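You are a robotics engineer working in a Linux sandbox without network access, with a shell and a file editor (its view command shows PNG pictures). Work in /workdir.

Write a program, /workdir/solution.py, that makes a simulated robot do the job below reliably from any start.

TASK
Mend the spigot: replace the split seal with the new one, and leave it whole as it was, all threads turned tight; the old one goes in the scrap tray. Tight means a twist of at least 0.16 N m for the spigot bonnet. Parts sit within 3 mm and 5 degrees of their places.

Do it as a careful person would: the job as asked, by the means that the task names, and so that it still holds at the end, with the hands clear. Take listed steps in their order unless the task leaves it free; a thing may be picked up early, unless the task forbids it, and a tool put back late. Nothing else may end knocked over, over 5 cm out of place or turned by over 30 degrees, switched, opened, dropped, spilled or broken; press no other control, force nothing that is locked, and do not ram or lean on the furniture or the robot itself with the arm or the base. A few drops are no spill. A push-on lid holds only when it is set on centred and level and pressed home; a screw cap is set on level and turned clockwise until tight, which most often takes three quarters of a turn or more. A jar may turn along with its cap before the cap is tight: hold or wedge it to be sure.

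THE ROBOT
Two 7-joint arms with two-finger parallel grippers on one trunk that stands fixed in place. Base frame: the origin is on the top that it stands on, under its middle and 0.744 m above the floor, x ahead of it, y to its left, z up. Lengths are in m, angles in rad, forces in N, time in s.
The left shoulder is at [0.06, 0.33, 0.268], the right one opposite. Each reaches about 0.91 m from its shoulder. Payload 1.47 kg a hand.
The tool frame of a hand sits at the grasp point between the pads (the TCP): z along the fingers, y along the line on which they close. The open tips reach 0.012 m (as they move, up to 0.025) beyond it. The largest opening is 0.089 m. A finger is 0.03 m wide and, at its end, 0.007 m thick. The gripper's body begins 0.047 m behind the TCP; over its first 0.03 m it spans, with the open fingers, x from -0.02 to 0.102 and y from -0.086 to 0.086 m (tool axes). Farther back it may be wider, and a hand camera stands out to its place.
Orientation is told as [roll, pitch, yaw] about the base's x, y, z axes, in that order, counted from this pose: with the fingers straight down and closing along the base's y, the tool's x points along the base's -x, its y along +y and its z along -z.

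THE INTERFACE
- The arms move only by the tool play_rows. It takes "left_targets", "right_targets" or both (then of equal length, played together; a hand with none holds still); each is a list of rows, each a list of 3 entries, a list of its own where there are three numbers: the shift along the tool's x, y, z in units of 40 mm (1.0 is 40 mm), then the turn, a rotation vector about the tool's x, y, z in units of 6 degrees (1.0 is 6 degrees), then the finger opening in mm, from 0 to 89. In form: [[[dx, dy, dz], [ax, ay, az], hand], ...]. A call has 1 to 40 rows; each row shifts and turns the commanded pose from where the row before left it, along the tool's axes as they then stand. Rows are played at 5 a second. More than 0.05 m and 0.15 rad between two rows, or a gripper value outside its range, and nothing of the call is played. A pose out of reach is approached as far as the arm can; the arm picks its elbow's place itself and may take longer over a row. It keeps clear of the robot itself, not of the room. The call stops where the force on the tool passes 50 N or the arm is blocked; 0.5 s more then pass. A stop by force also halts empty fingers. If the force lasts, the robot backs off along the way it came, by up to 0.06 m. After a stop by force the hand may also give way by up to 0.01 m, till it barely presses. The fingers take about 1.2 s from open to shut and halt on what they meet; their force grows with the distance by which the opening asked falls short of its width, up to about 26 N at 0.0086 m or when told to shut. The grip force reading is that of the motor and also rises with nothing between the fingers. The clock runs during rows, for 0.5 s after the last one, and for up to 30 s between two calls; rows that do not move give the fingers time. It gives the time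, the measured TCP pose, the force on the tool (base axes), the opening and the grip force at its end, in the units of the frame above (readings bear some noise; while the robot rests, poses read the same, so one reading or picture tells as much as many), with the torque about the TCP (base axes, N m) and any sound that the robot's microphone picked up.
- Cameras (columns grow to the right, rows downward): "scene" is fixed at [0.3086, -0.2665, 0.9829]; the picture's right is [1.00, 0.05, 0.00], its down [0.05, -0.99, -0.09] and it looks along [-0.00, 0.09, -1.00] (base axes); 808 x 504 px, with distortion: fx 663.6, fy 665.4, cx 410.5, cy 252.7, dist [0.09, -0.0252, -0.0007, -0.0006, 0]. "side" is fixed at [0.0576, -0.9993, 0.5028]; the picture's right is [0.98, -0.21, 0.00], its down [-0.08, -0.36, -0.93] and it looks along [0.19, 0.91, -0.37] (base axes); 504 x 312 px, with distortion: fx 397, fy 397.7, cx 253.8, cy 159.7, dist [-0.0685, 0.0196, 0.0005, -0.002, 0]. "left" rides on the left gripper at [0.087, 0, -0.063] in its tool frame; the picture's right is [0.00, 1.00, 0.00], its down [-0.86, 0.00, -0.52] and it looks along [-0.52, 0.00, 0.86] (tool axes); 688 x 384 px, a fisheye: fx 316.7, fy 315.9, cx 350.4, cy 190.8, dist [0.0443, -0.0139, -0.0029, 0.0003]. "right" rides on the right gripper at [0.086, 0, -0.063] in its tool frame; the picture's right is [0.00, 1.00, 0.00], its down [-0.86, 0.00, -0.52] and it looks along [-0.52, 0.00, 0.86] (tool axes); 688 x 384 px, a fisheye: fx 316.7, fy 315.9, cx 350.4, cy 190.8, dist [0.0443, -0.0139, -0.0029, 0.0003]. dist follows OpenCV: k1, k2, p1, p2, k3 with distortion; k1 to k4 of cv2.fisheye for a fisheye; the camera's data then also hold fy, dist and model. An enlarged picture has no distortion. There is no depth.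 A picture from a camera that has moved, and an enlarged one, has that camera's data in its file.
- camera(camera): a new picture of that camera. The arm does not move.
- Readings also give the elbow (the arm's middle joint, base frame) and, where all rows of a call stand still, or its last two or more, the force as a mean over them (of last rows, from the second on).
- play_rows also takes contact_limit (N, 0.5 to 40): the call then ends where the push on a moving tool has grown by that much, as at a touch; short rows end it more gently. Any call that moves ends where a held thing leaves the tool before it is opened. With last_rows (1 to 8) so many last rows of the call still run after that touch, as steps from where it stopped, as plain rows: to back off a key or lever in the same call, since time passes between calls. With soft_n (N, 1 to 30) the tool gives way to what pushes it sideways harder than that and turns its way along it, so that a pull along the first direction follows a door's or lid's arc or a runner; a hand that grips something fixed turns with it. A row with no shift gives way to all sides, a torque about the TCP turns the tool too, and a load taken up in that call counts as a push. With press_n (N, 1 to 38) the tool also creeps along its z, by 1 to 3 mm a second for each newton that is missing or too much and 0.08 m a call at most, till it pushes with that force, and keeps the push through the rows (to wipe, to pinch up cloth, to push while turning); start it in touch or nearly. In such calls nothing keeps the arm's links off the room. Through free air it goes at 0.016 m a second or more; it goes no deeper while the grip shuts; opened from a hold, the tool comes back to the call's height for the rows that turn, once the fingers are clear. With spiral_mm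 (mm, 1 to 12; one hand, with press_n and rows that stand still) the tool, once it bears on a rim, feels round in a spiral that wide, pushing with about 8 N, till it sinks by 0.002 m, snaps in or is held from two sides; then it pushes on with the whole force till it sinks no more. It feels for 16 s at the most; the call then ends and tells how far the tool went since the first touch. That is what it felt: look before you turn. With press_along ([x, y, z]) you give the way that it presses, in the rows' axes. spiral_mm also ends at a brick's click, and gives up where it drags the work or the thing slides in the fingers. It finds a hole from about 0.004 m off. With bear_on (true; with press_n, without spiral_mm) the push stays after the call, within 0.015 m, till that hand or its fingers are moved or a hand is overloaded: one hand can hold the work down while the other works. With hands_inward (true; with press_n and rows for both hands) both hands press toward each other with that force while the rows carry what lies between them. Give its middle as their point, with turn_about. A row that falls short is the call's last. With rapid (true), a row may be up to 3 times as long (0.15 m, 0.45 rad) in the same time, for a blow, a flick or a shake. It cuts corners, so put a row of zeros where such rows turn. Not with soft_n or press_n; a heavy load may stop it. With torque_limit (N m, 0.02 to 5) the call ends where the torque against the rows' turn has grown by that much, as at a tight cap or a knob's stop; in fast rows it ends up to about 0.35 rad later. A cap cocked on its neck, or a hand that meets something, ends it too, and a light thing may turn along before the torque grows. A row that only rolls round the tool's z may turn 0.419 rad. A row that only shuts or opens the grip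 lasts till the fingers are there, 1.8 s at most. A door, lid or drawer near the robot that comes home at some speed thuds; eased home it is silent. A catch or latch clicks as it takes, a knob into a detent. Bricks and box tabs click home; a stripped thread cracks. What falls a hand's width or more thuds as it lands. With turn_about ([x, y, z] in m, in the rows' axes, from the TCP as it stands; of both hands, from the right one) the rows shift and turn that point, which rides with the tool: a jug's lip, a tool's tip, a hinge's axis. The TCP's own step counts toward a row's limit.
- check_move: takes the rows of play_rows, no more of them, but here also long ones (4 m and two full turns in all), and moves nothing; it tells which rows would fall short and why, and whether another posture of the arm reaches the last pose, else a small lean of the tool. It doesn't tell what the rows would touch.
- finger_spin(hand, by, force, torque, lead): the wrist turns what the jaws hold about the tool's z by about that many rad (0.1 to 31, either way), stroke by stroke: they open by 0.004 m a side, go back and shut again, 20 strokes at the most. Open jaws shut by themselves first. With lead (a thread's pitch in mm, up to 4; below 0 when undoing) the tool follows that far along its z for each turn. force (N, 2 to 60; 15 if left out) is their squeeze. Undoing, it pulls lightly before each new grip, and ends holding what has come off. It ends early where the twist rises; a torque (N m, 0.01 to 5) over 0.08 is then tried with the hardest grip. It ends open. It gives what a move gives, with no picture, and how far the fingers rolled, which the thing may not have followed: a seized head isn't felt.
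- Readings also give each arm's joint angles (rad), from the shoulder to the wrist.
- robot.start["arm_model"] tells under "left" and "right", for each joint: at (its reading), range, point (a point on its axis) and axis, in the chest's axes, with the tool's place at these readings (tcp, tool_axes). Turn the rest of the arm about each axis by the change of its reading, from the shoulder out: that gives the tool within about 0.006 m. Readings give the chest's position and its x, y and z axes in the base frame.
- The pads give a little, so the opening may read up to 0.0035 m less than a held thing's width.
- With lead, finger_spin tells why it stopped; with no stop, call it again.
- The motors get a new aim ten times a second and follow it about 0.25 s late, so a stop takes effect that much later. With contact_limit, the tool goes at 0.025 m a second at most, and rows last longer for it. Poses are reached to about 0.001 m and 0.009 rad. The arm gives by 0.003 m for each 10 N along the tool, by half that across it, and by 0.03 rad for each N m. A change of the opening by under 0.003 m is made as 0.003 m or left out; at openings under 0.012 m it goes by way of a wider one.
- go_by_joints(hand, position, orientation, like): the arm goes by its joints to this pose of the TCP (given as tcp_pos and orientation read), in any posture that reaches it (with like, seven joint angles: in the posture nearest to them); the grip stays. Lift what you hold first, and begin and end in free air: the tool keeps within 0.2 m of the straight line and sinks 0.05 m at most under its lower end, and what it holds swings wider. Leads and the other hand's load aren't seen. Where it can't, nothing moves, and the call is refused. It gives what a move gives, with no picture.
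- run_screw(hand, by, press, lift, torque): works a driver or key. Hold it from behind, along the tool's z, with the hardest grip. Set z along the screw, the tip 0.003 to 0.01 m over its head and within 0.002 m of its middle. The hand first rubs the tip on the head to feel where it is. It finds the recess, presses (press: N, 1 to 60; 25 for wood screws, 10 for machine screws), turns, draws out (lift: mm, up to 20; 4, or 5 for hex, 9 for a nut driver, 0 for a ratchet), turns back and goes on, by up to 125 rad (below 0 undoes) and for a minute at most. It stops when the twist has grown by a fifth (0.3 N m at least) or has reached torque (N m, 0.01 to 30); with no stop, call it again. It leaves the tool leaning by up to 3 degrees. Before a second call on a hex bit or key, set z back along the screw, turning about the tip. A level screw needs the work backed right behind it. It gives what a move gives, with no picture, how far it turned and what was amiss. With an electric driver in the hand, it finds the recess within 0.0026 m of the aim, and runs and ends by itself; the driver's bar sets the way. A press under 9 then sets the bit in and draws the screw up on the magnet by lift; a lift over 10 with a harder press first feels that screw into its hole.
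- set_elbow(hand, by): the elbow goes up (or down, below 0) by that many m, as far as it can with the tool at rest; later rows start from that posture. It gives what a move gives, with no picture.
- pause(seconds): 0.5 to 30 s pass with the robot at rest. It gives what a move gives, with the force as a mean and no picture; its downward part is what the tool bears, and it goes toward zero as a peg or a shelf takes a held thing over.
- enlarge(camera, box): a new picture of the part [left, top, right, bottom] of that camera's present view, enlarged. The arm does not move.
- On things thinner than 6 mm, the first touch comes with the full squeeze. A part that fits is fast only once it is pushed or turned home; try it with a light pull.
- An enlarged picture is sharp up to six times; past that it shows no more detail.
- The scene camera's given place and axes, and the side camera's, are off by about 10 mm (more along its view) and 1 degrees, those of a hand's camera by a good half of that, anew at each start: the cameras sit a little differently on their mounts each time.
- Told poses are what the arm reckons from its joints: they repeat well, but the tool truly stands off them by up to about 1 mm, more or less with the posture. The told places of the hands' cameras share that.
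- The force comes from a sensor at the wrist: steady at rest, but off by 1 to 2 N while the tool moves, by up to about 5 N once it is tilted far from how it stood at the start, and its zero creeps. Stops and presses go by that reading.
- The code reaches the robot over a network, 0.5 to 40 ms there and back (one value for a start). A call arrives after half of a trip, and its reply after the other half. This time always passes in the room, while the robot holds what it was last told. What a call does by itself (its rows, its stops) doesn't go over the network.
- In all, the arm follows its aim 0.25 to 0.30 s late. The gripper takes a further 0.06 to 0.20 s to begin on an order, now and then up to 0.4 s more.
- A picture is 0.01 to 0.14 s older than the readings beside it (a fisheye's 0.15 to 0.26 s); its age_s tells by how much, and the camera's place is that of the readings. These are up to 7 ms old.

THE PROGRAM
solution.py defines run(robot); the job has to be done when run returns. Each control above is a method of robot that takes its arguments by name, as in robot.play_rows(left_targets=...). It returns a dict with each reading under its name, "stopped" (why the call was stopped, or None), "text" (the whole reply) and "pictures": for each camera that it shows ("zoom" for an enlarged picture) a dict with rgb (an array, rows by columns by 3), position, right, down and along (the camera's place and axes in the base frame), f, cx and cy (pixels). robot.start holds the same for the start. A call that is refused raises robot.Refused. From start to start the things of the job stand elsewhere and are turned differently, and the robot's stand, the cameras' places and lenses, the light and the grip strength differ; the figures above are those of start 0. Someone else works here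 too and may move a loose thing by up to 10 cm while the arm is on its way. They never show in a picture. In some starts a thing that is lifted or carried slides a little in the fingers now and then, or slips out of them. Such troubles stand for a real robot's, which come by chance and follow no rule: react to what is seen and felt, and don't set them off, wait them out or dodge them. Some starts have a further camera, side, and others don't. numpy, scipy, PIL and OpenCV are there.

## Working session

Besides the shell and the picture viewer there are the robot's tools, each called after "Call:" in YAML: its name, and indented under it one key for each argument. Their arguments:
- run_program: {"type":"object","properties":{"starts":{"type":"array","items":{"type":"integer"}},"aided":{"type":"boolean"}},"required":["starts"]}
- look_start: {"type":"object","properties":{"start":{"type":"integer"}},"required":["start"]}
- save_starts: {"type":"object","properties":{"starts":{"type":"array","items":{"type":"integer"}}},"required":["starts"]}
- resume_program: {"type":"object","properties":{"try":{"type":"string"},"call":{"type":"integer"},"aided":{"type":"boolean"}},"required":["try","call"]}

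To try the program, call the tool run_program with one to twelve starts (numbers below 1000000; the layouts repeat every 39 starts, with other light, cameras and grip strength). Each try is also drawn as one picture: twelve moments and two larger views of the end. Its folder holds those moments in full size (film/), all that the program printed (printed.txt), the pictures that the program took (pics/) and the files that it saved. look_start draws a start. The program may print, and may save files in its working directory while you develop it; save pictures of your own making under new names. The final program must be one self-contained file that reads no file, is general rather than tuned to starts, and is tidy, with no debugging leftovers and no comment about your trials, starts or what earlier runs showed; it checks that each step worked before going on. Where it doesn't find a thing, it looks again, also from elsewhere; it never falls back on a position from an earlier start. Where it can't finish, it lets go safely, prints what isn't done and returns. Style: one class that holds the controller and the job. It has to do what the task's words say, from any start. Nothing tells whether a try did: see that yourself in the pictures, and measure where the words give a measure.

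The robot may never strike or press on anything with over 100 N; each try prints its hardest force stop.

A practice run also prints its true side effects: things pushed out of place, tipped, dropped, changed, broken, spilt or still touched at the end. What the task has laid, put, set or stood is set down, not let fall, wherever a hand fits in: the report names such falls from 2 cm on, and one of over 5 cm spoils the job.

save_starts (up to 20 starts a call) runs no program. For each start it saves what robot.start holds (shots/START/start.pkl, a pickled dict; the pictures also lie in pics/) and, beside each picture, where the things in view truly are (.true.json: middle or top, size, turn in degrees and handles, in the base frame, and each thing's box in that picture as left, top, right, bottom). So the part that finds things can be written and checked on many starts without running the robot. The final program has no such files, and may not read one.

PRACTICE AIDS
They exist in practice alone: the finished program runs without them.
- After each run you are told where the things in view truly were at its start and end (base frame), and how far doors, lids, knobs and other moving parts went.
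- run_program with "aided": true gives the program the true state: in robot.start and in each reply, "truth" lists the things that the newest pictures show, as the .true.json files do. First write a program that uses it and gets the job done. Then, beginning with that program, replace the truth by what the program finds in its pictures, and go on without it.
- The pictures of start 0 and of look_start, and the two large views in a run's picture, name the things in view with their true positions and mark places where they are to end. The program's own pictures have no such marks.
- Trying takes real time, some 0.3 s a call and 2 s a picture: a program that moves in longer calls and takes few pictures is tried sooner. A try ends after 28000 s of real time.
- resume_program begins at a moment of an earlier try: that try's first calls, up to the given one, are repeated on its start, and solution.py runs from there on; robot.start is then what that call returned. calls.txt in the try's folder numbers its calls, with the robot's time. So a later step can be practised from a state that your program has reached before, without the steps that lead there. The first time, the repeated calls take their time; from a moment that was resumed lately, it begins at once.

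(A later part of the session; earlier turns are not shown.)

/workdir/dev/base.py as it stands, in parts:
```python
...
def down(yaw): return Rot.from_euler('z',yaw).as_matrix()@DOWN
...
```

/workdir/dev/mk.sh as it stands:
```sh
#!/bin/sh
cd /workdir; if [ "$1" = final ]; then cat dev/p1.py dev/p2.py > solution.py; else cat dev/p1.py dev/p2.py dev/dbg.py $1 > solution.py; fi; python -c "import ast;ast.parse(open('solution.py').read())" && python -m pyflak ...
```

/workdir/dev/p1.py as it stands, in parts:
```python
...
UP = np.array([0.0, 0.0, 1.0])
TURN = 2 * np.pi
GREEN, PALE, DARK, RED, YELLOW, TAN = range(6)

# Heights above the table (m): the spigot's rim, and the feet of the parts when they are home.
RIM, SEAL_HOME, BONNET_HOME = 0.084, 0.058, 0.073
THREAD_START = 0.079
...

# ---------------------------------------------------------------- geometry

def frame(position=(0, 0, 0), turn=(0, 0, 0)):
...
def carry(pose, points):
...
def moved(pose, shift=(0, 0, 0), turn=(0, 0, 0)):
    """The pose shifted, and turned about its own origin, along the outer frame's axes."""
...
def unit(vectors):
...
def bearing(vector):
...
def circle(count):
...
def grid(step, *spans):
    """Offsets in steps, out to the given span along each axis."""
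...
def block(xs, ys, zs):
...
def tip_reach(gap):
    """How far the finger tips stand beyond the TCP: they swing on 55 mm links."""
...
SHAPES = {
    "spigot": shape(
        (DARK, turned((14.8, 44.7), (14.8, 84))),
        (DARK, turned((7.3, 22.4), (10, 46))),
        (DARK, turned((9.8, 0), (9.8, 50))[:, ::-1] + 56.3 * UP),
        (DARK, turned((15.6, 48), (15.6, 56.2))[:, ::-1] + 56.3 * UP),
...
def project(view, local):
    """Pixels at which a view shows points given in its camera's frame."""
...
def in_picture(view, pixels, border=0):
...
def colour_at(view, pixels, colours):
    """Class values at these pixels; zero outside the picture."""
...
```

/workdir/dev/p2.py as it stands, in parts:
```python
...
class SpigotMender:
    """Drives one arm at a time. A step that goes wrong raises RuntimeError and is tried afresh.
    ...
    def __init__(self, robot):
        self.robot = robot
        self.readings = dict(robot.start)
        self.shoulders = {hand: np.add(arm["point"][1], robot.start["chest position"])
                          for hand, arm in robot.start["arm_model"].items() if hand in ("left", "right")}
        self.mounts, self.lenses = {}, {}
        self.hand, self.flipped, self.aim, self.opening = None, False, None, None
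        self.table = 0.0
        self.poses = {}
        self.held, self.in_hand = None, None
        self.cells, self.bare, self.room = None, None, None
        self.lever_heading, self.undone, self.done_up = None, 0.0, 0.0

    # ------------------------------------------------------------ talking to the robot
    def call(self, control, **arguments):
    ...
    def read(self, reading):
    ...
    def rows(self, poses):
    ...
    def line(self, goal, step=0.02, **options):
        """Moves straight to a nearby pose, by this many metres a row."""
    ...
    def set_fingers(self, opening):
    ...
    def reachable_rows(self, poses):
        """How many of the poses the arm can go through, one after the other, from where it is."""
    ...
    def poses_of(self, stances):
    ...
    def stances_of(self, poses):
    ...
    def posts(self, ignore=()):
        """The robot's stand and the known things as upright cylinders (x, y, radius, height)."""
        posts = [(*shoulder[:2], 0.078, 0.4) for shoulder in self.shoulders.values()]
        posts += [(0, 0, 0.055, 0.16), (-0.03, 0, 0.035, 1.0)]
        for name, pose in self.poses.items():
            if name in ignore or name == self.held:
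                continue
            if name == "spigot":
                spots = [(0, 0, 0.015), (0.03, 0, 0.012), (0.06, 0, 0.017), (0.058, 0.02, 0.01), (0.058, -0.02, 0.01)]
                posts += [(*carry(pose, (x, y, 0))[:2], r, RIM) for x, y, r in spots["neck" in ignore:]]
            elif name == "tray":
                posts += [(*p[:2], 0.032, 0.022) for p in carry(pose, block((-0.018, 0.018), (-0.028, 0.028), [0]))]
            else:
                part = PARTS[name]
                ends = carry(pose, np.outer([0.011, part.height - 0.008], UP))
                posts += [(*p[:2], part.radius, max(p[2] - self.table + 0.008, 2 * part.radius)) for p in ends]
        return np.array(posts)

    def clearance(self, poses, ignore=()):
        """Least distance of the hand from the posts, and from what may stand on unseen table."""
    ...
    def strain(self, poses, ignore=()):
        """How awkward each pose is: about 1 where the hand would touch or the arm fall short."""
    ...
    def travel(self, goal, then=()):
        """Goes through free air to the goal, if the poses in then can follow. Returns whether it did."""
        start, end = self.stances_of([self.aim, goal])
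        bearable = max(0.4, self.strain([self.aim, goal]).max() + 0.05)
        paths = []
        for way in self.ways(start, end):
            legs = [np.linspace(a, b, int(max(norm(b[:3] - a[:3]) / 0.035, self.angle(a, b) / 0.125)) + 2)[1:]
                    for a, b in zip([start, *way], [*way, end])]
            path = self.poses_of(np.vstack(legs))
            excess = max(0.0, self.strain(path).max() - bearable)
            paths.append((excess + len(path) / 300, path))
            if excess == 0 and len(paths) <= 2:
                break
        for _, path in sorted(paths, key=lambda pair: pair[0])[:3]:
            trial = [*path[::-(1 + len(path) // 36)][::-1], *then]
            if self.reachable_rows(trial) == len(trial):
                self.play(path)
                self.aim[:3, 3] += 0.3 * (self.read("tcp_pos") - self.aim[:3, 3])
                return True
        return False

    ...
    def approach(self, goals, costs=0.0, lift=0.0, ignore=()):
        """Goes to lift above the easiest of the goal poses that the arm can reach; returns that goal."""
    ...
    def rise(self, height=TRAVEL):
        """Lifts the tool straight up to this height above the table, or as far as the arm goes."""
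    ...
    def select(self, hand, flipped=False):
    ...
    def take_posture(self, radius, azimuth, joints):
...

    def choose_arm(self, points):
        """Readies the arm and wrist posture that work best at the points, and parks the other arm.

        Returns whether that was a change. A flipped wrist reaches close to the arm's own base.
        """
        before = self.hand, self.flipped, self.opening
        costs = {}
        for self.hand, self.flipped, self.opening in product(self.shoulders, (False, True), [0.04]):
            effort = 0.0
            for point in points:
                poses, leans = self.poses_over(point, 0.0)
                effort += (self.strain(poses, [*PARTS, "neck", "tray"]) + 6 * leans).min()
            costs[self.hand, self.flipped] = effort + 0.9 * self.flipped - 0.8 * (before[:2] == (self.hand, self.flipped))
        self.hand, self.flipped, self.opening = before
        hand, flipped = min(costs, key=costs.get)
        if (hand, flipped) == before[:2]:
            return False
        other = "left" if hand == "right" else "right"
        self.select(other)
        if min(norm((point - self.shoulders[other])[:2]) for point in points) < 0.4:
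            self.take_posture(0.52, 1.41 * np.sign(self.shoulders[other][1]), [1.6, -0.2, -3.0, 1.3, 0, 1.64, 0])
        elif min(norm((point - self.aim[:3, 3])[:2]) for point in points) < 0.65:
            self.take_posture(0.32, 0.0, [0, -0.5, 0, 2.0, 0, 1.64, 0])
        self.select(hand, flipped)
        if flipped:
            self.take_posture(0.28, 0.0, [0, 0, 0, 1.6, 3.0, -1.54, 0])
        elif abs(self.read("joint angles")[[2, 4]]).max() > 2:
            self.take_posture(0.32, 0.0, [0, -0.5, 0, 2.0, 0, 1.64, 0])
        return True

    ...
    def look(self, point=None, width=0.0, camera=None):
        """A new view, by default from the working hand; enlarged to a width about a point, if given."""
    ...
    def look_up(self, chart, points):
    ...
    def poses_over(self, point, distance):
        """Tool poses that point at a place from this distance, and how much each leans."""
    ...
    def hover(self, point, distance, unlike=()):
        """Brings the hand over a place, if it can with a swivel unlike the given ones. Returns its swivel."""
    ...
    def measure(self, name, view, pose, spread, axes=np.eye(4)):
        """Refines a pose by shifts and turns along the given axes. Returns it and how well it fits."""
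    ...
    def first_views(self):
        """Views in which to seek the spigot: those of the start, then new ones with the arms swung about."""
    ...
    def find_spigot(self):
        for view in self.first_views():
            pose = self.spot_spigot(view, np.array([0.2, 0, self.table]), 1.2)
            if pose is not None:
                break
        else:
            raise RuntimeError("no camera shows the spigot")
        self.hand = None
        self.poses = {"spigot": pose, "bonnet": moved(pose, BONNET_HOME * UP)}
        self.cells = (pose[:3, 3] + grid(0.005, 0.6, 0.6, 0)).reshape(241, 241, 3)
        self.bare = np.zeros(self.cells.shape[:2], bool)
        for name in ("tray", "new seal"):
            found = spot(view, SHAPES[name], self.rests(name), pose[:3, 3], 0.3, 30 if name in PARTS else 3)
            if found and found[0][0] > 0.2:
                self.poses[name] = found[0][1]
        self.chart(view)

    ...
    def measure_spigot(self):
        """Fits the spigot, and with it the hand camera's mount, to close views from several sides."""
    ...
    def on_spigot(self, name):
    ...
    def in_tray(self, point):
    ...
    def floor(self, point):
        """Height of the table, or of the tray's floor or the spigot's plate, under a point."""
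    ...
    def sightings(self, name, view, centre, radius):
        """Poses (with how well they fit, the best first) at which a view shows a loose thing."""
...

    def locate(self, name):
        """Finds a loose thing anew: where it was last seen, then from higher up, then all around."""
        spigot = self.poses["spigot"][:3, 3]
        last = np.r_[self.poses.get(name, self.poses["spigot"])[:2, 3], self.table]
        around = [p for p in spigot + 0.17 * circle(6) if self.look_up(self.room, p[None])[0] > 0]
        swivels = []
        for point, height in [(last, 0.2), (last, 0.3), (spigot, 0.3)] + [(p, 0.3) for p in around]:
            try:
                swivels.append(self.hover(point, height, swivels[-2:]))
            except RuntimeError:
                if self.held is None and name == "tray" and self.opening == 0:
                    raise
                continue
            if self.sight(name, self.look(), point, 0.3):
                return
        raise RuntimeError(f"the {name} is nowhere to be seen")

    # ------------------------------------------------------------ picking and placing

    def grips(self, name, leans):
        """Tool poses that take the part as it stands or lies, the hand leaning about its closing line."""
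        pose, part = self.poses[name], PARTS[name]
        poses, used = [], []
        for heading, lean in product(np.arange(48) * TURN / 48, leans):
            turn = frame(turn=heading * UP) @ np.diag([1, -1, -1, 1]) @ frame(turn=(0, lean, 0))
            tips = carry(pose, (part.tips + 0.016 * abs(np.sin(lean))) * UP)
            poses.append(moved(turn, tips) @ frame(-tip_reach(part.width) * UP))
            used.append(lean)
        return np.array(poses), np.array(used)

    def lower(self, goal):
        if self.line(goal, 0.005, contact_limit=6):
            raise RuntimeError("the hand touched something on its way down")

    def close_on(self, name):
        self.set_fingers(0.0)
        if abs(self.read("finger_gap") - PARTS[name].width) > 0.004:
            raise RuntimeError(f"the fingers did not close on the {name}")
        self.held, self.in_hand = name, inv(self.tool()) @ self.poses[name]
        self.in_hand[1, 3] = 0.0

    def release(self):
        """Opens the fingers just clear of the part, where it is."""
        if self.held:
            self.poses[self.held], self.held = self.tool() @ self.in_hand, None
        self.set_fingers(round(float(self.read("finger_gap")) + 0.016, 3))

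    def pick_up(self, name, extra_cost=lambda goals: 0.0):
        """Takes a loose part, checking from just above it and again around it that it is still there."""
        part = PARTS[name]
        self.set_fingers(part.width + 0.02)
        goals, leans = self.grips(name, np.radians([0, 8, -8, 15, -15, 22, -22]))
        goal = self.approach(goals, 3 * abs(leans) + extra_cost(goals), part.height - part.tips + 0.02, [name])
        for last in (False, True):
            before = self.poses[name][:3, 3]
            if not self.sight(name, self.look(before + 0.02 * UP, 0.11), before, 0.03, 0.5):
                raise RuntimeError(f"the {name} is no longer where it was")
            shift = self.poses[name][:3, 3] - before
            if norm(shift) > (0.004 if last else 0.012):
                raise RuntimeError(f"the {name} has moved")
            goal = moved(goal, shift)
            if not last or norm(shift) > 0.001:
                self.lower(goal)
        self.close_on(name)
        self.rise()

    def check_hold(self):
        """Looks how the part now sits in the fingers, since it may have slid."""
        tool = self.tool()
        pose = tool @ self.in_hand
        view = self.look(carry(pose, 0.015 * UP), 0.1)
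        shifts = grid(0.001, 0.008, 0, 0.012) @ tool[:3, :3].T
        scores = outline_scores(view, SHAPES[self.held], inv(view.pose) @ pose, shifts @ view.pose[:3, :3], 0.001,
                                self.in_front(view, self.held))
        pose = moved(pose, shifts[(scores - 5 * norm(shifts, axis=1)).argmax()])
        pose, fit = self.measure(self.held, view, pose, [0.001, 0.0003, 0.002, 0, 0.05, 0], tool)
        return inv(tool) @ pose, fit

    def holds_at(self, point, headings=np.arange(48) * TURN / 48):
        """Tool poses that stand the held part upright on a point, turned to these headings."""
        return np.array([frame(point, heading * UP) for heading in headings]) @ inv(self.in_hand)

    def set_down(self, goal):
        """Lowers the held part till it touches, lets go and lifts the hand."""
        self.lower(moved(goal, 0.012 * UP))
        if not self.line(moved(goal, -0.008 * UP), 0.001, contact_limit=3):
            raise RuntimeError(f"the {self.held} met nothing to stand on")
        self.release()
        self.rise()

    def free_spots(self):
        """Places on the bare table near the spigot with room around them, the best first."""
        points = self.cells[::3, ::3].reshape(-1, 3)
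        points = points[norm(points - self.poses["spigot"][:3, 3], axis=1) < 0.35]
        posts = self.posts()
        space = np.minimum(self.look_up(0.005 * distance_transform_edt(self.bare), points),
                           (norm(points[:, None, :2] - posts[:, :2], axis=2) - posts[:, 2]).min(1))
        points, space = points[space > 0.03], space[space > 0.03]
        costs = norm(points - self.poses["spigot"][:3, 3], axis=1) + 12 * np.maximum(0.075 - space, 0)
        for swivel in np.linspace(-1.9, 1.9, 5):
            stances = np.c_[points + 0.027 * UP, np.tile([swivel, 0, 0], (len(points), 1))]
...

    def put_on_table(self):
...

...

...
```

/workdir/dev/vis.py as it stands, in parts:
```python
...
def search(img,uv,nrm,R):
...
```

View /workdir/tmp/m.png

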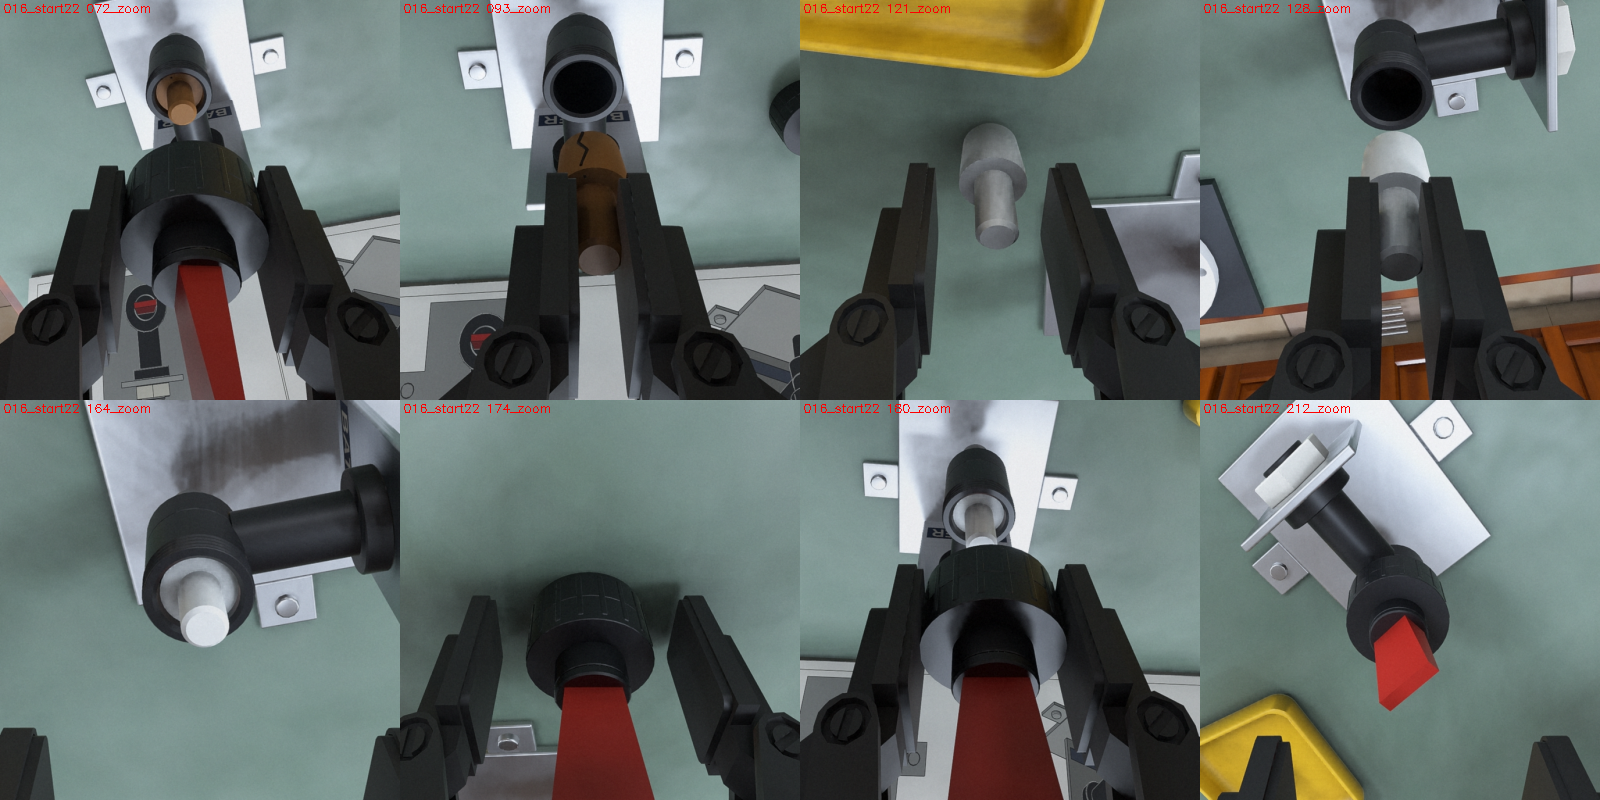

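```bash
cd /workdir && cp dev/p2.py dev/p2_v1.py && python - <<'EOF'
import re
s = open('dev/p2.py').read()
def sub(old, new, count=1):
    global s
    assert s.count(old) >= 1, old
    s = s.replace(old, new, count)
def replace_def(name, new):
    global s
    m = re.search(r"    def %s\(.*?(?=\n    def |\n    # ---|\n\ndef run)" % name, s, re.S)
    assert m, name
    s = s[:m.start()] + new.strip("\n") + "\n" + s[m.end():]

sub('''        self.lever_heading, self.undone, self.done_up = None, 0.0, 0.0
''', '''        self.lever_heading = None
        self.overviews = self.first_views()
''')
replace_def("play", '''
    def play(self, poses, **limit):
        """Moves through the poses and comes to rest. Returns whether the given limit ended it."""
        for first in range(0, len(poses), 38):
            start, part = self.aim, list(poses[first:first + 38])
            reply = self.call("play_rows", **self.rows(part + 2 * part[-1:]), **limit)
            stopped = reply["stopped"] or ("out of reach" if "out of reach" in reply["text"] else "")
            self.aim = self.tool() if stopped else part[-1]
            if "on the row's line" in stopped:
                way = unit((part[-1] - start)[:3, 3])
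                self.aim = moved(start, way * (way @ (self.aim - start)[:3, 3]))
            if self.held and ("left the tool" in stopped or self.read("finger_gap") < 0.6 * PARTS[self.held].width):
                name, self.held = self.held, None
                self.poses[name] = frame([*self.aim[:2, 3], self.table])
                raise RuntimeError(f"the {name} slipped out of the fingers")
            if stopped:
                if limit and "asked" in stopped:
                    return True
                raise RuntimeError(stopped)
        return False

    def correct_aim(self):
        """In free air, draws the reckoned aim toward the measured pose, so that no error builds up."""
        offset = inv(self.aim) @ self.tool()
        self.aim = self.aim @ frame(0.3 * offset[:3, 3], 0.3 * Rotation.from_matrix(offset[:3, :3]).as_rotvec())
''')
sub('''                self.aim[:3, 3] += 0.3 * (self.read("tcp_pos") - self.aim[:3, 3])
''', '''                self.correct_aim()
''')
sub('''                posts += [(*p[:2], 0.032, 0.022) for p in carry(pose, block((-0.018, 0.018), (-0.028, 0.028), [0]))]
''', '''                wall = circle(24) / abs(circle(24)).max(1, keepdims=True) * [0.041, 0.051, 0]
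                posts += [(*p[:2], 0.005, 0.021) for p in carry(pose, wall)]
''')
replace_def("choose_arm", '''
    def choose_arm(self, *names):
        """Readies the arm and wrist posture that work best at these things, and parks the other arm.

        Returns whether that was a change. A flipped wrist reaches close to the arm's own base.
        """
        points = [self.poses[name][:3, 3] + {"spigot": 0.1, "bonnet": 0.027}.get(name, 0.055) * UP
                  for name in names if name in self.poses]
        before = self.hand, self.flipped, self.opening
        costs = {}
        for self.hand, self.flipped, self.opening in product(self.shoulders, (False, True), [0.04]):
            effort = 0.9 * self.flipped - 0.8 * (before[:2] == (self.hand, self.flipped))
            for point in points:
                poses, leans = self.poses_over(point, 0.0)
                effort += (self.strain(poses, [*PARTS, "neck", "tray"]) + 6 * leans).min()
            costs[self.hand, self.flipped] = effort
        self.hand, self.flipped, self.opening = before
        hand, flipped = min(costs, key=costs.get)
        if (hand, flipped) == before[:2]:
            return False
        other = "left" if hand == "right" else "right"
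        self.select(other)
        if min(norm((point - self.shoulders[other])[:2]) for point in points) < 0.4:
            self.take_posture(0.52, 1.41 * np.sign(self.shoulders[other][1]), [1.6, -0.2, -3.0, 1.3, 0, 1.64, 0])
        elif min(norm((point - self.aim[:3, 3])[:2]) for point in points) < 0.65:
            self.take_posture(0.32, 0.0, [0, -0.5, 0, 2.0, 0, 1.64, 0])
        self.select(hand, flipped)
        if flipped:
            self.take_posture(0.28, 0.0, [0, 0, 0, 1.6, 3.0, -1.54, 0])
        elif abs(self.read("joint angles")[[2, 4]]).max() > 2:
            self.take_posture(0.32, 0.0, [0, -0.5, 0, 2.0, 0, 1.64, 0])
        return True
''')
sub("for view in self.first_views():", "for view in self.overviews:")
replace_def("sight", '''
    def sight(self, name, view, centre, radius):
        """Notes the thing's pose if the view shows it near a place, or on the spigot. Returns whether it does."""
        fit, pose = [*self.sightings(name, view, centre, radius), (0.0, None)][0]
        if fit < 0.75 and name in PARTS and self.shows_on_spigot(name, view):
            fit, pose = 1.0, moved(self.poses["spigot"], PARTS[name].home * UP)
            if name in self.poses and self.on_spigot(name):
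                return True
        if fit > 0.6:
            self.poses[name] = pose
        return fit > 0.6

    def shows_on_spigot(self, name, view):
        height, span = (0.125, 0.01) if name == "bonnet" else (RIM, 0.006)
        points = self.poses["spigot"][:3, 3] + height * UP + grid(0.001, span, span, 0)
        return colour_at(view, project(view, carry(inv(view.pose), points)), SHAPES[name].colour).mean() > 0.25
''')
replace_def("locate", '''
    def locate(self, name):
        """Finds a thing anew: where it was last seen, then from higher up, then all around."""
        spigot, held = self.poses["spigot"][:3, 3], self.held
        last = np.r_[self.poses.get(name, self.poses["spigot"])[:2, 3], self.table]
        around = [p for p in np.vstack([last + 0.15 * circle(5), last + 0.33 * circle(8)])
                  if self.look_up(self.room, p[None])[0] > 0]
        swivels = []
        for point, height in [(last, 0.2), (last, 0.3), (spigot, 0.3)] + [(p, 0.26) for p in around]:
            try:
                swivels.append(self.hover(point, height, swivels[-2:]))
            except RuntimeError:
                if self.held != held:
                    raise
            if self.sight(name, self.look(), point, 0.3):
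                return
        raise RuntimeError(f"the {name} is nowhere to be seen")

    def get_ready(self, name, *places):
        """Finds a part, with the arm that suits both it and the places where it is needed."""
        self.locate(name)
        if self.choose_arm(name, *places):
            self.measure_spigot()
            self.locate(name)
''')
i = s.index("    # ------------------------------------------------------------ picking and placing")
s = s[:i] + '''    # ------------------------------------------------------------ picking and placing

    def grips(self, name, leans=(0,)):
        """Tool poses that take the part as it stands or lies, and how far each is off the part's axis."""
        pose, part = self.poses[name], PARTS[name]
        lying = pose[2, 2] < 0.7
        headings = bearing(pose[:3, 2]) + np.array([0, np.pi]) if lying else np.arange(48) * TURN / 48
        poses, slants = [], []
        for heading, lean in product(headings, np.radians(leans)):
            turn = frame(turn=heading * UP) @ DOWNWARD @ frame(turn=(0, lean, 0))
            slant = np.arccos(np.clip(-turn[:3, 2] @ pose[:3, 2], -1, 1))
            tips = carry(pose, ((part.tips_lying if lying else part.tips) + 0.015 * np.sin(slant)) * UP)
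            if lying:
                tips[2] = self.floor(tips) + 0.003 + 0.015 * abs(np.sin(lean))
            poses.append(moved(turn, tips) @ frame(-tip_reach(part.width) * UP))
            slants.append(slant)
        return np.array(poses), np.array(slants)

    def lower(self, goal):
        if self.line(goal, 0.005, contact_limit=6):
            raise RuntimeError("the hand touched something on its way down")

    def close_on(self, name):
        self.set_fingers(0.0)
        if abs(self.read("finger_gap") - PARTS[name].width) > 0.004:
            raise RuntimeError(f"the fingers did not close on the {name}")
        self.held, self.in_hand = name, inv(self.tool()) @ self.poses[name]
        self.in_hand[1, 3] = 0.0

    def release(self):
        """Opens the fingers just clear of the part, where it is."""
        if self.held:
            self.poses[self.held], self.held = self.tool() @ self.in_hand, None
        self.set_fingers(min(0.089, round(float(self.read("finger_gap")) + 0.016, 3)))

    def pick_up(self, name, cost):
        """Takes a loose part, once a close look confirms its place; cost(poses, slants) rates the grips."""
        part = PARTS[name]
        ends = np.outer([0, part.height], UP)
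        self.set_fingers(part.width + 0.02)
        for _ in range(3):
            before = carry(self.poses[name], ends)
            leans = [0, 8, -8, 15, -15, 22, -22] if self.poses[name][2, 2] > 0.7 else range(-60, 61, 10)
            goals, slants = self.grips(name, leans)
            goal = self.approach(goals, cost(goals, slants), part.height - part.tips + 0.025, [name])
            if not self.sight(name, self.look(before.mean(0), 0.12), before.mean(0), 0.04) or self.on_spigot(name):
                break
            shifts = carry(self.poses[name], ends) - before
            if norm(shifts, axis=1).max() < 0.003:
                self.lower(moved(goal, shifts.mean(0)))
                self.close_on(name)
                self.check_hold()
                return self.rise()
        raise RuntimeError(f"the {name} is no longer where it was")

    def check_hold(self):
        """Looks how the part now sits in the fingers, since it may have slid."""
        tool = self.tool()
        pose = tool @ self.in_hand
        view = self.look(carry(pose, PARTS[self.held].height / 2 * UP), 0.11)
        pose, fit = self.measure(self.held, view, pose, [0.002, 0.001, 0, 0, 0, 0.1 * (self.held == "bonnet")], tool)
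        return inv(tool) @ pose, fit

    def fetch(self, name, most_slant, cost=lambda goals: 0.0):
        """Takes a part for the spigot; one that lies, or can only be taken aslant, is first stood elsewhere."""
        for _ in range(4):
            self.pick_up(name, lambda goals, slants: cost(goals) + 3 * slants)
            if -self.in_hand[2, 2] > np.cos(most_slant):
                return
            self.put_on_table()
            self.get_ready(name, "spigot", "spigot")
        raise RuntimeError(f"the {name} cannot be taken from above")

    def holds_at(self, point, rest=np.eye(4)):
        """Tool poses that rest the held part on a point in this way, turned to all headings."""
        return np.array([frame(point, angle * UP) for angle in np.arange(48) * TURN / 48]) @ rest @ inv(self.in_hand)

    def as_it_lay(self):
        """The held part's pose before it was taken, about the point of the top under its middle."""
        pose = self.poses[self.held]
        if pose[2, 2] > 0.7:
            return np.eye(4)
        middle = carry(pose, PARTS[self.held].height / 2 * UP)
        return moved(pose, -np.r_[middle[:2], self.floor(middle)])

    def set_down(self, goal):
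        """Lowers the held part till it touches, lets go and lifts the hand."""
        self.lower(moved(goal, 0.018 * UP))
        if not self.line(moved(goal, -0.01 * UP), 0.0015, contact_limit=3):
            raise RuntimeError(f"the {self.held} met nothing to stand on")
        self.release()
        self.rise()

    def free_spots(self):
        """Places on the bare table near the spigot with room around them, the best first."""
        points = self.cells[::3, ::3].reshape(-1, 3)
        points = points[norm(points - self.poses["spigot"][:3, 3], axis=1) < 0.35]
        posts = self.posts()
        space = np.minimum(self.look_up(0.005 * distance_transform_edt(self.bare), points),
                           (norm(points[:, None, :2] - posts[:, :2], axis=2) - posts[:, 2]).min(1))
        points, space = points[space > 0.03], space[space > 0.03]
        costs = norm(points - self.poses["spigot"][:3, 3], axis=1) + 12 * np.maximum(0.075 - space, 0)
        for swivel in np.linspace(-1.9, 1.9, 5):
            stances = np.c_[points + 0.027 * UP, np.tile([swivel, 0, 0], (len(points), 1))]
            costs += 0.2 * np.minimum(self.strain(self.poses_of(stances)), 1.5)
        spots = []
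        for point in points[np.argsort(costs)]:
            if all(norm(point - other) > 0.04 for other in spots):
                spots.append(point)
        return spots[:6]

    def put_on_table(self):
        """Stands the held part on a spot that the hand camera shows to be bare.

        A part held well aslant may be let go a little tipped, for it rights itself; or else laid down.
        """
        rests, costs = [np.eye(4)], [0.0]
        if -self.in_hand[2, 2] < 0.85:
            axis = unit(np.cross(self.in_hand[2, :3], -UP))
            rests += [frame(PARTS[self.held].radius * np.sin(tip) * UP, tip * axis) for tip in (0.13, 0.26)]
            rests, costs = rests + [self.as_it_lay()], [0.0, 0.15, 0.4, 1.5]
        for point in self.free_spots():
            goals = np.vstack([self.holds_at(point, rest) for rest in rests])
            goal = self.approach(goals, np.repeat(costs, len(goals) // len(rests)), 0.09)
            view = self.look()
            pixels = project(view, carry(inv(view.pose), point + grid(0.004, 0.024, 0.024, 0)))
            if (colour_at(view, pixels, GREEN) + ~in_picture(view, pixels)).mean() > 0.8:
                return self.set_down(goal)
        raise RuntimeError(f"there is no free place for the {self.held}")

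    # ------------------------------------------------------------ working at the spigot

    def swivel(self):
        return self.stances_of(self.aim)[0, 3]

    def foot_height(self):
        return (self.tool() @ self.in_hand)[2, 3] - self.table

    def swivel_range(self):
        """The swivels between which the open hand can turn where it is."""
        stance, ends = self.stances_of(self.aim)[0], []
        opening, self.opening = self.opening, 0.058
        for way in (-1, 1):
            swivels = stance[3] + way * np.arange(0, max(0.1, 2.6 - way * stance[3]), 0.15)
            poses = self.poses_of([np.r_[stance[:3], swivel, stance[4:]] for swivel in swivels])
            gaps = self.clearance(poses, [*PARTS, "spigot"])
            count = min(self.reachable_rows(poses), np.cumprod(gaps >= min(0.0, gaps[0])).sum())
            ends.append(swivels[max(0, count - 2)])
        self.opening = opening
        if ends[1] - ends[0] < 0.25:
            raise RuntimeError("the hand has no room to turn")
        return ends

    def spin(self, angle, step=0.35, **limit):
        """Turns the hand about the spigot's axis, anticlockwise; a held bonnet follows its thread."""
        count = int(abs(angle) / step) + 1
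        axis = frame(self.poses["spigot"][:3, 3])
        lead = PITCH / TURN * UP * (self.held is not None)
        return self.play([axis @ frame(lead * a, a * UP) @ inv(axis) @ self.aim
                          for a in np.linspace(0, angle, count + 1)[1:]], **limit)

    def regrip_bonnet(self, swivel):
        """Lets go of the bonnet, turns back to this swivel and takes hold again."""
        if self.held:
            self.release()
        self.correct_aim()
        self.line(self.poses_of([*self.poses["spigot"][:2, 3], self.aim[2, 3], self.swivel(), 0, 0])[0])
        self.spin(swivel - self.swivel())
        self.close_on("bonnet")

    def feel_axis(self):
        """Corrects the spigot's place by where a grip on one of its parts has drawn the hand."""
        tool, spigot = self.tool(), self.poses["spigot"]
        across = tool[:3, 1] * [1, 1, 0]
        self.poses["spigot"] = moved(spigot, 0.6 * across * np.clip(across @ (tool - spigot)[:3, 3], -0.003, 0.003))

    def reach_for(self, name):
        """Puts the open fingers around a part that is on the spigot."""
        part = PARTS[name]
        self.poses[name][:2, 3] = self.poses["spigot"][:2, 3]
        self.set_fingers(part.width + 0.016)
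        self.lower(self.approach(self.grips(name)[0], 0.0, part.height - part.tips + 0.015, [*PARTS, "neck"]))

    def press_stem(self, force):
        """Presses shut fingers on the seal in the neck. Returns how far above its seat it then is."""
        self.set_fingers(0.0)
        top = self.poses["spigot"][:3, 3] + (SEAL.home + SEAL.height + tip_reach(0.0)) * UP
        poses, leans = self.poses_over(top, 0.0)
        goal = self.approach(poses[leans == 0], 0.0, 0.035, [*PARTS, "neck"])
        if not self.line(moved(goal, -0.006 * UP), 0.002, contact_limit=3):
            raise RuntimeError("there is no seal in the neck")
        if force:
            self.line(moved(goal, -0.018 * UP), 0.0012, contact_limit=force)
        height = self.tool()[2, 3] - top[2]
        self.line(moved(goal, 0.04 * UP))
        return height

    def pull_seal(self, name):
        self.poses[name] = moved(self.poses["spigot"], (SEAL.home + self.press_stem(0)) * UP)
        self.reach_for(name)
        self.close_on(name)
        self.feel_axis()
        self.line(moved(self.aim, 0.042 * UP), 0.002)
        self.rise()

    def enter(self, goal, force, level):
        """Lowers the held part into or over the neck till its foot is under a level, feeling for the way in."""
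        above = (RIM + 0.006 + self.table - (goal @ self.in_hand)[2, 3]) * UP
        for offset in [0 * UP, *0.002 * circle(6)]:
            self.lower(moved(goal, offset + above))
            self.line(moved(goal, offset - 0.006 * UP), 0.001, contact_limit=force)
            if self.foot_height() < level:
                return
            self.line(moved(goal, offset + above))
        raise RuntimeError(f"the {self.held} does not pass the spigot's rim")

    def unscrew(self):
        self.reach_for("bonnet")
        low, high = self.swivel_range()
        for _ in range(int(5 * TURN / (high - low)) + 1):
            self.regrip_bonnet(low)
            self.feel_axis()
            self.spin(high - low)
            if not self.line(moved(self.aim, 0.008 * UP), 0.001, contact_limit=7):
                return self.rise()
            self.feel_axis()
        raise RuntimeError("the bonnet does not come off its thread")

    def tighten(self):
        """Turns the held bonnet clockwise till it is tight. Returns the twist with which it then resists."""
        low, high = self.swivel_range()
        zero, turned_so_far, tight = self.read("torque")[2], 0.0, False
        self.line(moved(self.aim, -0.0015 * UP))
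        while not tight:
            if turned_so_far > 5 * TURN:
                raise RuntimeError("the bonnet does not take the thread")
            if self.swivel() < low + 0.05:
                self.regrip_bonnet(high)
            before, loose = self.swivel(), 2.8 * TURN - turned_so_far
            angle, step = (min(before - low, loose), 0.35) if loose > 0.05 else (before - low, 0.05)
            tight = self.spin(-min(angle, 37 * step), step, torque_limit=0.2)
            tight = tight or self.read("torque")[2] - zero > 0.1
            turned_so_far += before - self.swivel()
            self.feel_axis()
        for _ in range(25):
            if self.swivel() < low:
                self.regrip_bonnet(min(high, low + 1.0))
            self.spin(-0.035)
            if self.read("torque")[2] - zero > TIGHT:
                return
        raise RuntimeError("the bonnet does not get tight")

    # ------------------------------------------------------------ the job

    def survey(self):
        if self.lever_heading is None:
            self.find_spigot()
            self.choose_arm("new seal", "tray", "spigot", "spigot", "spigot")
        self.measure_spigot()
        self.get_ready("new seal", "tray", "spigot", "spigot", "spigot")

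    def take_off_bonnet(self):
        self.locate("bonnet")
        if self.on_spigot("bonnet"):
            self.unscrew()
            self.check_hold()
            self.put_on_table()

    def scrap_split_seal(self):
        name = "split seal"
        self.locate("tray")
        self.get_ready(name, "tray")
        if self.on_spigot(name):
            self.pull_seal(name)
        elif self.in_tray(carry(self.poses[name], 0.02 * UP)):
            return
        else:
            self.pick_up(name, lambda goals, _: 3 * np.arccos(np.clip(-goals[:, 2, 2], -1, 1)))
        self.locate("tray")
        spots = carry(self.poses["tray"], grid(0.012, 0.012, 0.024, 0) + 0.004 * UP)
        goals = np.vstack([self.holds_at(point, self.as_it_lay()) for point in spots])
        goal = self.approach(goals, 10 * norm(goals[:, :2, 3] - self.poses["tray"][:2, 3], axis=1), 0.04)
        self.check_hold()
        self.set_down(goal)
        self.locate("tray")
        self.locate(name)
        if not self.in_tray(carry(self.poses[name], 0.02 * UP)):
            raise RuntimeError("the split seal is not in the tray")

    def seat_new_seal(self):
        name = "new seal"
        self.get_ready(name, "spigot", "spigot")
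        if not self.on_spigot(name):
            self.fetch(name, 0.42)
            seat = self.poses["spigot"][:3, 3] + SEAL.home * UP
            goal = self.approach(self.holds_at(seat), 0.0, 0.06, ["neck"])
            self.check_hold()
            self.enter(goal, 4, RIM - 0.0015)
            self.line(np.c_[goal[:, :3], [*self.aim[:2, 3], goal[2, 3], 1]], 0.002, contact_limit=30)
            self.release()
            self.line(moved(goal, 0.05 * UP))
        if self.press_stem(PRESS) > 0.002:
            self.pull_seal(name)
            raise RuntimeError("the new seal does not go home")

    def screw_on_bonnet(self):
        name = "bonnet"
        self.take_off_bonnet()
        self.get_ready(name, "spigot", "spigot")

        def start():
            return frame(self.poses["spigot"][:3, 3] + THREAD_START * UP, self.lever_heading * UP)

        self.fetch(name, 0.05, lambda goals: self.strain(start() @ inv(self.poses[name]) @ goals, [*PARTS, "neck"]))
        goal = self.approach([start() @ inv(self.in_hand)], 0.0, 0.05, [*PARTS, "neck"])
        self.check_hold()
        self.enter(goal, 6, THREAD_START + 0.002)
        self.tighten()
        self.release()
        self.rise(0.2)
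        home = moved(start(), (BONNET.home - THREAD_START) * UP)
        self.measure(name, self.look(carry(home, 0.02 * UP), 0.15), home, [0, 0, 0.004, 0, 0, 0.2])

    def let_go(self):
        """Leaves the hand empty and above the work."""
        if self.held and not (self.foot_height() < RIM and norm((self.aim - self.poses["spigot"])[:2, 3]) < 0.03):
            self.rise()
            self.put_on_table()
        elif self.opening == 0:
            self.release()
        if self.hand:
            self.rise(0.2)

    def attempt(self, step):
        """Tries a step afresh till it works, a few times at most. Returns whether it did."""
        for _ in range(6):
            try:
                self.let_go()
                step()
                return True
            except RuntimeError as trouble:
                print(f"Trouble: {trouble}")
        return False

    def run(self):
        steps = [("find the spigot and the new seal", self.survey),
                 ("take the bonnet off", self.take_off_bonnet),
                 ("put the split seal in the scrap tray", self.scrap_split_seal),
                 ("seat the new seal", self.seat_new_seal),
                 ("screw the bonnet on tight", self.screw_on_bonnet)]
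        while steps and self.attempt(steps[0][1]):
            steps.pop(0)
        self.attempt(lambda: self.hand and self.rise(0.3))
        print("Not done: " + "; ".join(what for what, _ in steps) if steps else "The spigot is mended.")


def run(robot):
    SpigotMender(robot).run()
'''
s = s.replace("BONNET_HOME", "BONNET.home").replace("np.diag([1, -1, -1, 1])", "DOWNWARD")
open('dev/p2.py', 'w').write(s)

s = open('dev/p1.py').read()
i, j = s.index("# Heights above the table"), s.index("# ---------------------------------------------------------------- geometry")
s = s[:i] + '''DOWNWARD = np.diag([1.0, -1.0, -1.0, 1.0])

# Heights above the table (m): the spigot's rim, the bonnet's foot as it meets the thread, the hand on its way.
RIM, THREAD_START, TRAVEL = 0.084, 0.079, 0.175
PITCH = 0.002
TIGHT = 0.28  # N m, well over the 0.16 that the task asks for
PRESS = 36  # N, enough for the stiffest push fit

# A part's size and gripped width, its foot's height when home, and how far from its foot the finger tips stay (m).
SEAL = SimpleNamespace(height=0.043, radius=0.011, width=0.012, home=0.058, tips=0.0285, tips_lying=0.024)
BONNET = SimpleNamespace(height=0.062, radius=0.020, width=0.040, home=0.073, tips=0.003, tips_lying=0.002)
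PARTS = {"new seal": SEAL, "split seal": SEAL, "bonnet": BONNET}


''' + s[j:]
s = s.replace("range(6)\n\nDOWNWARD", "range(6)\nDOWNWARD")
open('dev/p1.py', 'w').write(s)
EOF
python - <<'EOF'
import pickle,numpy as np,json
d=pickle.load(open('/workdir/runs/016_start22/dbg.pkl','rb'))
print([(v['n'],v['held']) for v in d['views']])
print(json.dumps(json.load(open('/workdir/shots/22/pics/000_scene.true.json')))[:2500])
EOF
```

```text
[(5, None), (6, None), (7, None), (10, None), (11, None), (14, None), (15, None), (18, None), (19, None), (22, None), (58, 'bonnet'), (61, 'bonnet'), (75, 'split seal'), (78, 'split seal'), (81, 'split seal'), (91, None), (94, None), (98, None), (100, None), (106, 'new seal'), (138, None), (141, None), (145, None), (147, None), (153, 'bonnet'), (180, None)]
{"time_s": 0.0, "things": [{"name": "new seal", "centre": [0.203, -0.098, 0.016], "size": [0.022, 0.022, 0.043], "yaw": 17.0, "tilt": 0, "foot_top_z": [-0.005, 0.038], "box": [387, 271, 401, 285]}, {"name": "spigot bonnet", "centre": [0.26, -0.17, 0.098], "size": [0.04, 0.04, 0.062], "yaw": -86.0, "tilt": 0, "foot_top_z": [0.067, 0.129], "box": [438, 239, 465, 268]}, {"name": "scrap tray", "top": [0.177, -0.01, -0.001], "size": [0.08, 0.1], "yaw": 83.0}, {"name": "leaflet", "centre": [0.555, -0.125, 0.127], "size": [0.42, 0.193, 0.265], "yaw": -85.0, "tilt": 0, "foot_top_z": [-0.005, 0.26], "box": [352, -6, 679, 182]}, {"name": "portion ring", "centre": [0.41, 0.131, 0.002], "size": [0.03, 0.03, 0.014], "yaw": -86.0, "tilt": 0, "foot_top_z": [-0.005, 0.009], "box": [306, 108, 325, 128]}, {"name": "pump plunger", "centre": [0.474, 0.221, 0.047], "size": [0.028, 0.028, 0.104], "yaw": -86.0, "tilt": 0, "foot_top_z": [-0.005, 0.099], "box": [264, 31, 292, 76]}, {"name": "scrap tray", "centre":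 [0.177, -0.01, 0.006], "size": [0.09, 0.11, 0.022], "yaw": -97.0, "tilt": 0, "foot_top_z": [-0.005, 0.017], "box": [297, 233, 376, 315]}, {"name": "collar nut", "centre": [0.374, 0.209, 0.006], "size": [0.056, 0.056, 0.023], "yaw": -86.0, "tilt": 0, "foot_top_z": [-0.005, 0.018], "box": [246, 100, 282, 137]}]}
```

```bash
cd /workdir && python tmp/mont.py tmp/m.png 2 688 384 runs/016_start22/pics/{096,100,111,114}_right.png
```

```text
(no output)
```

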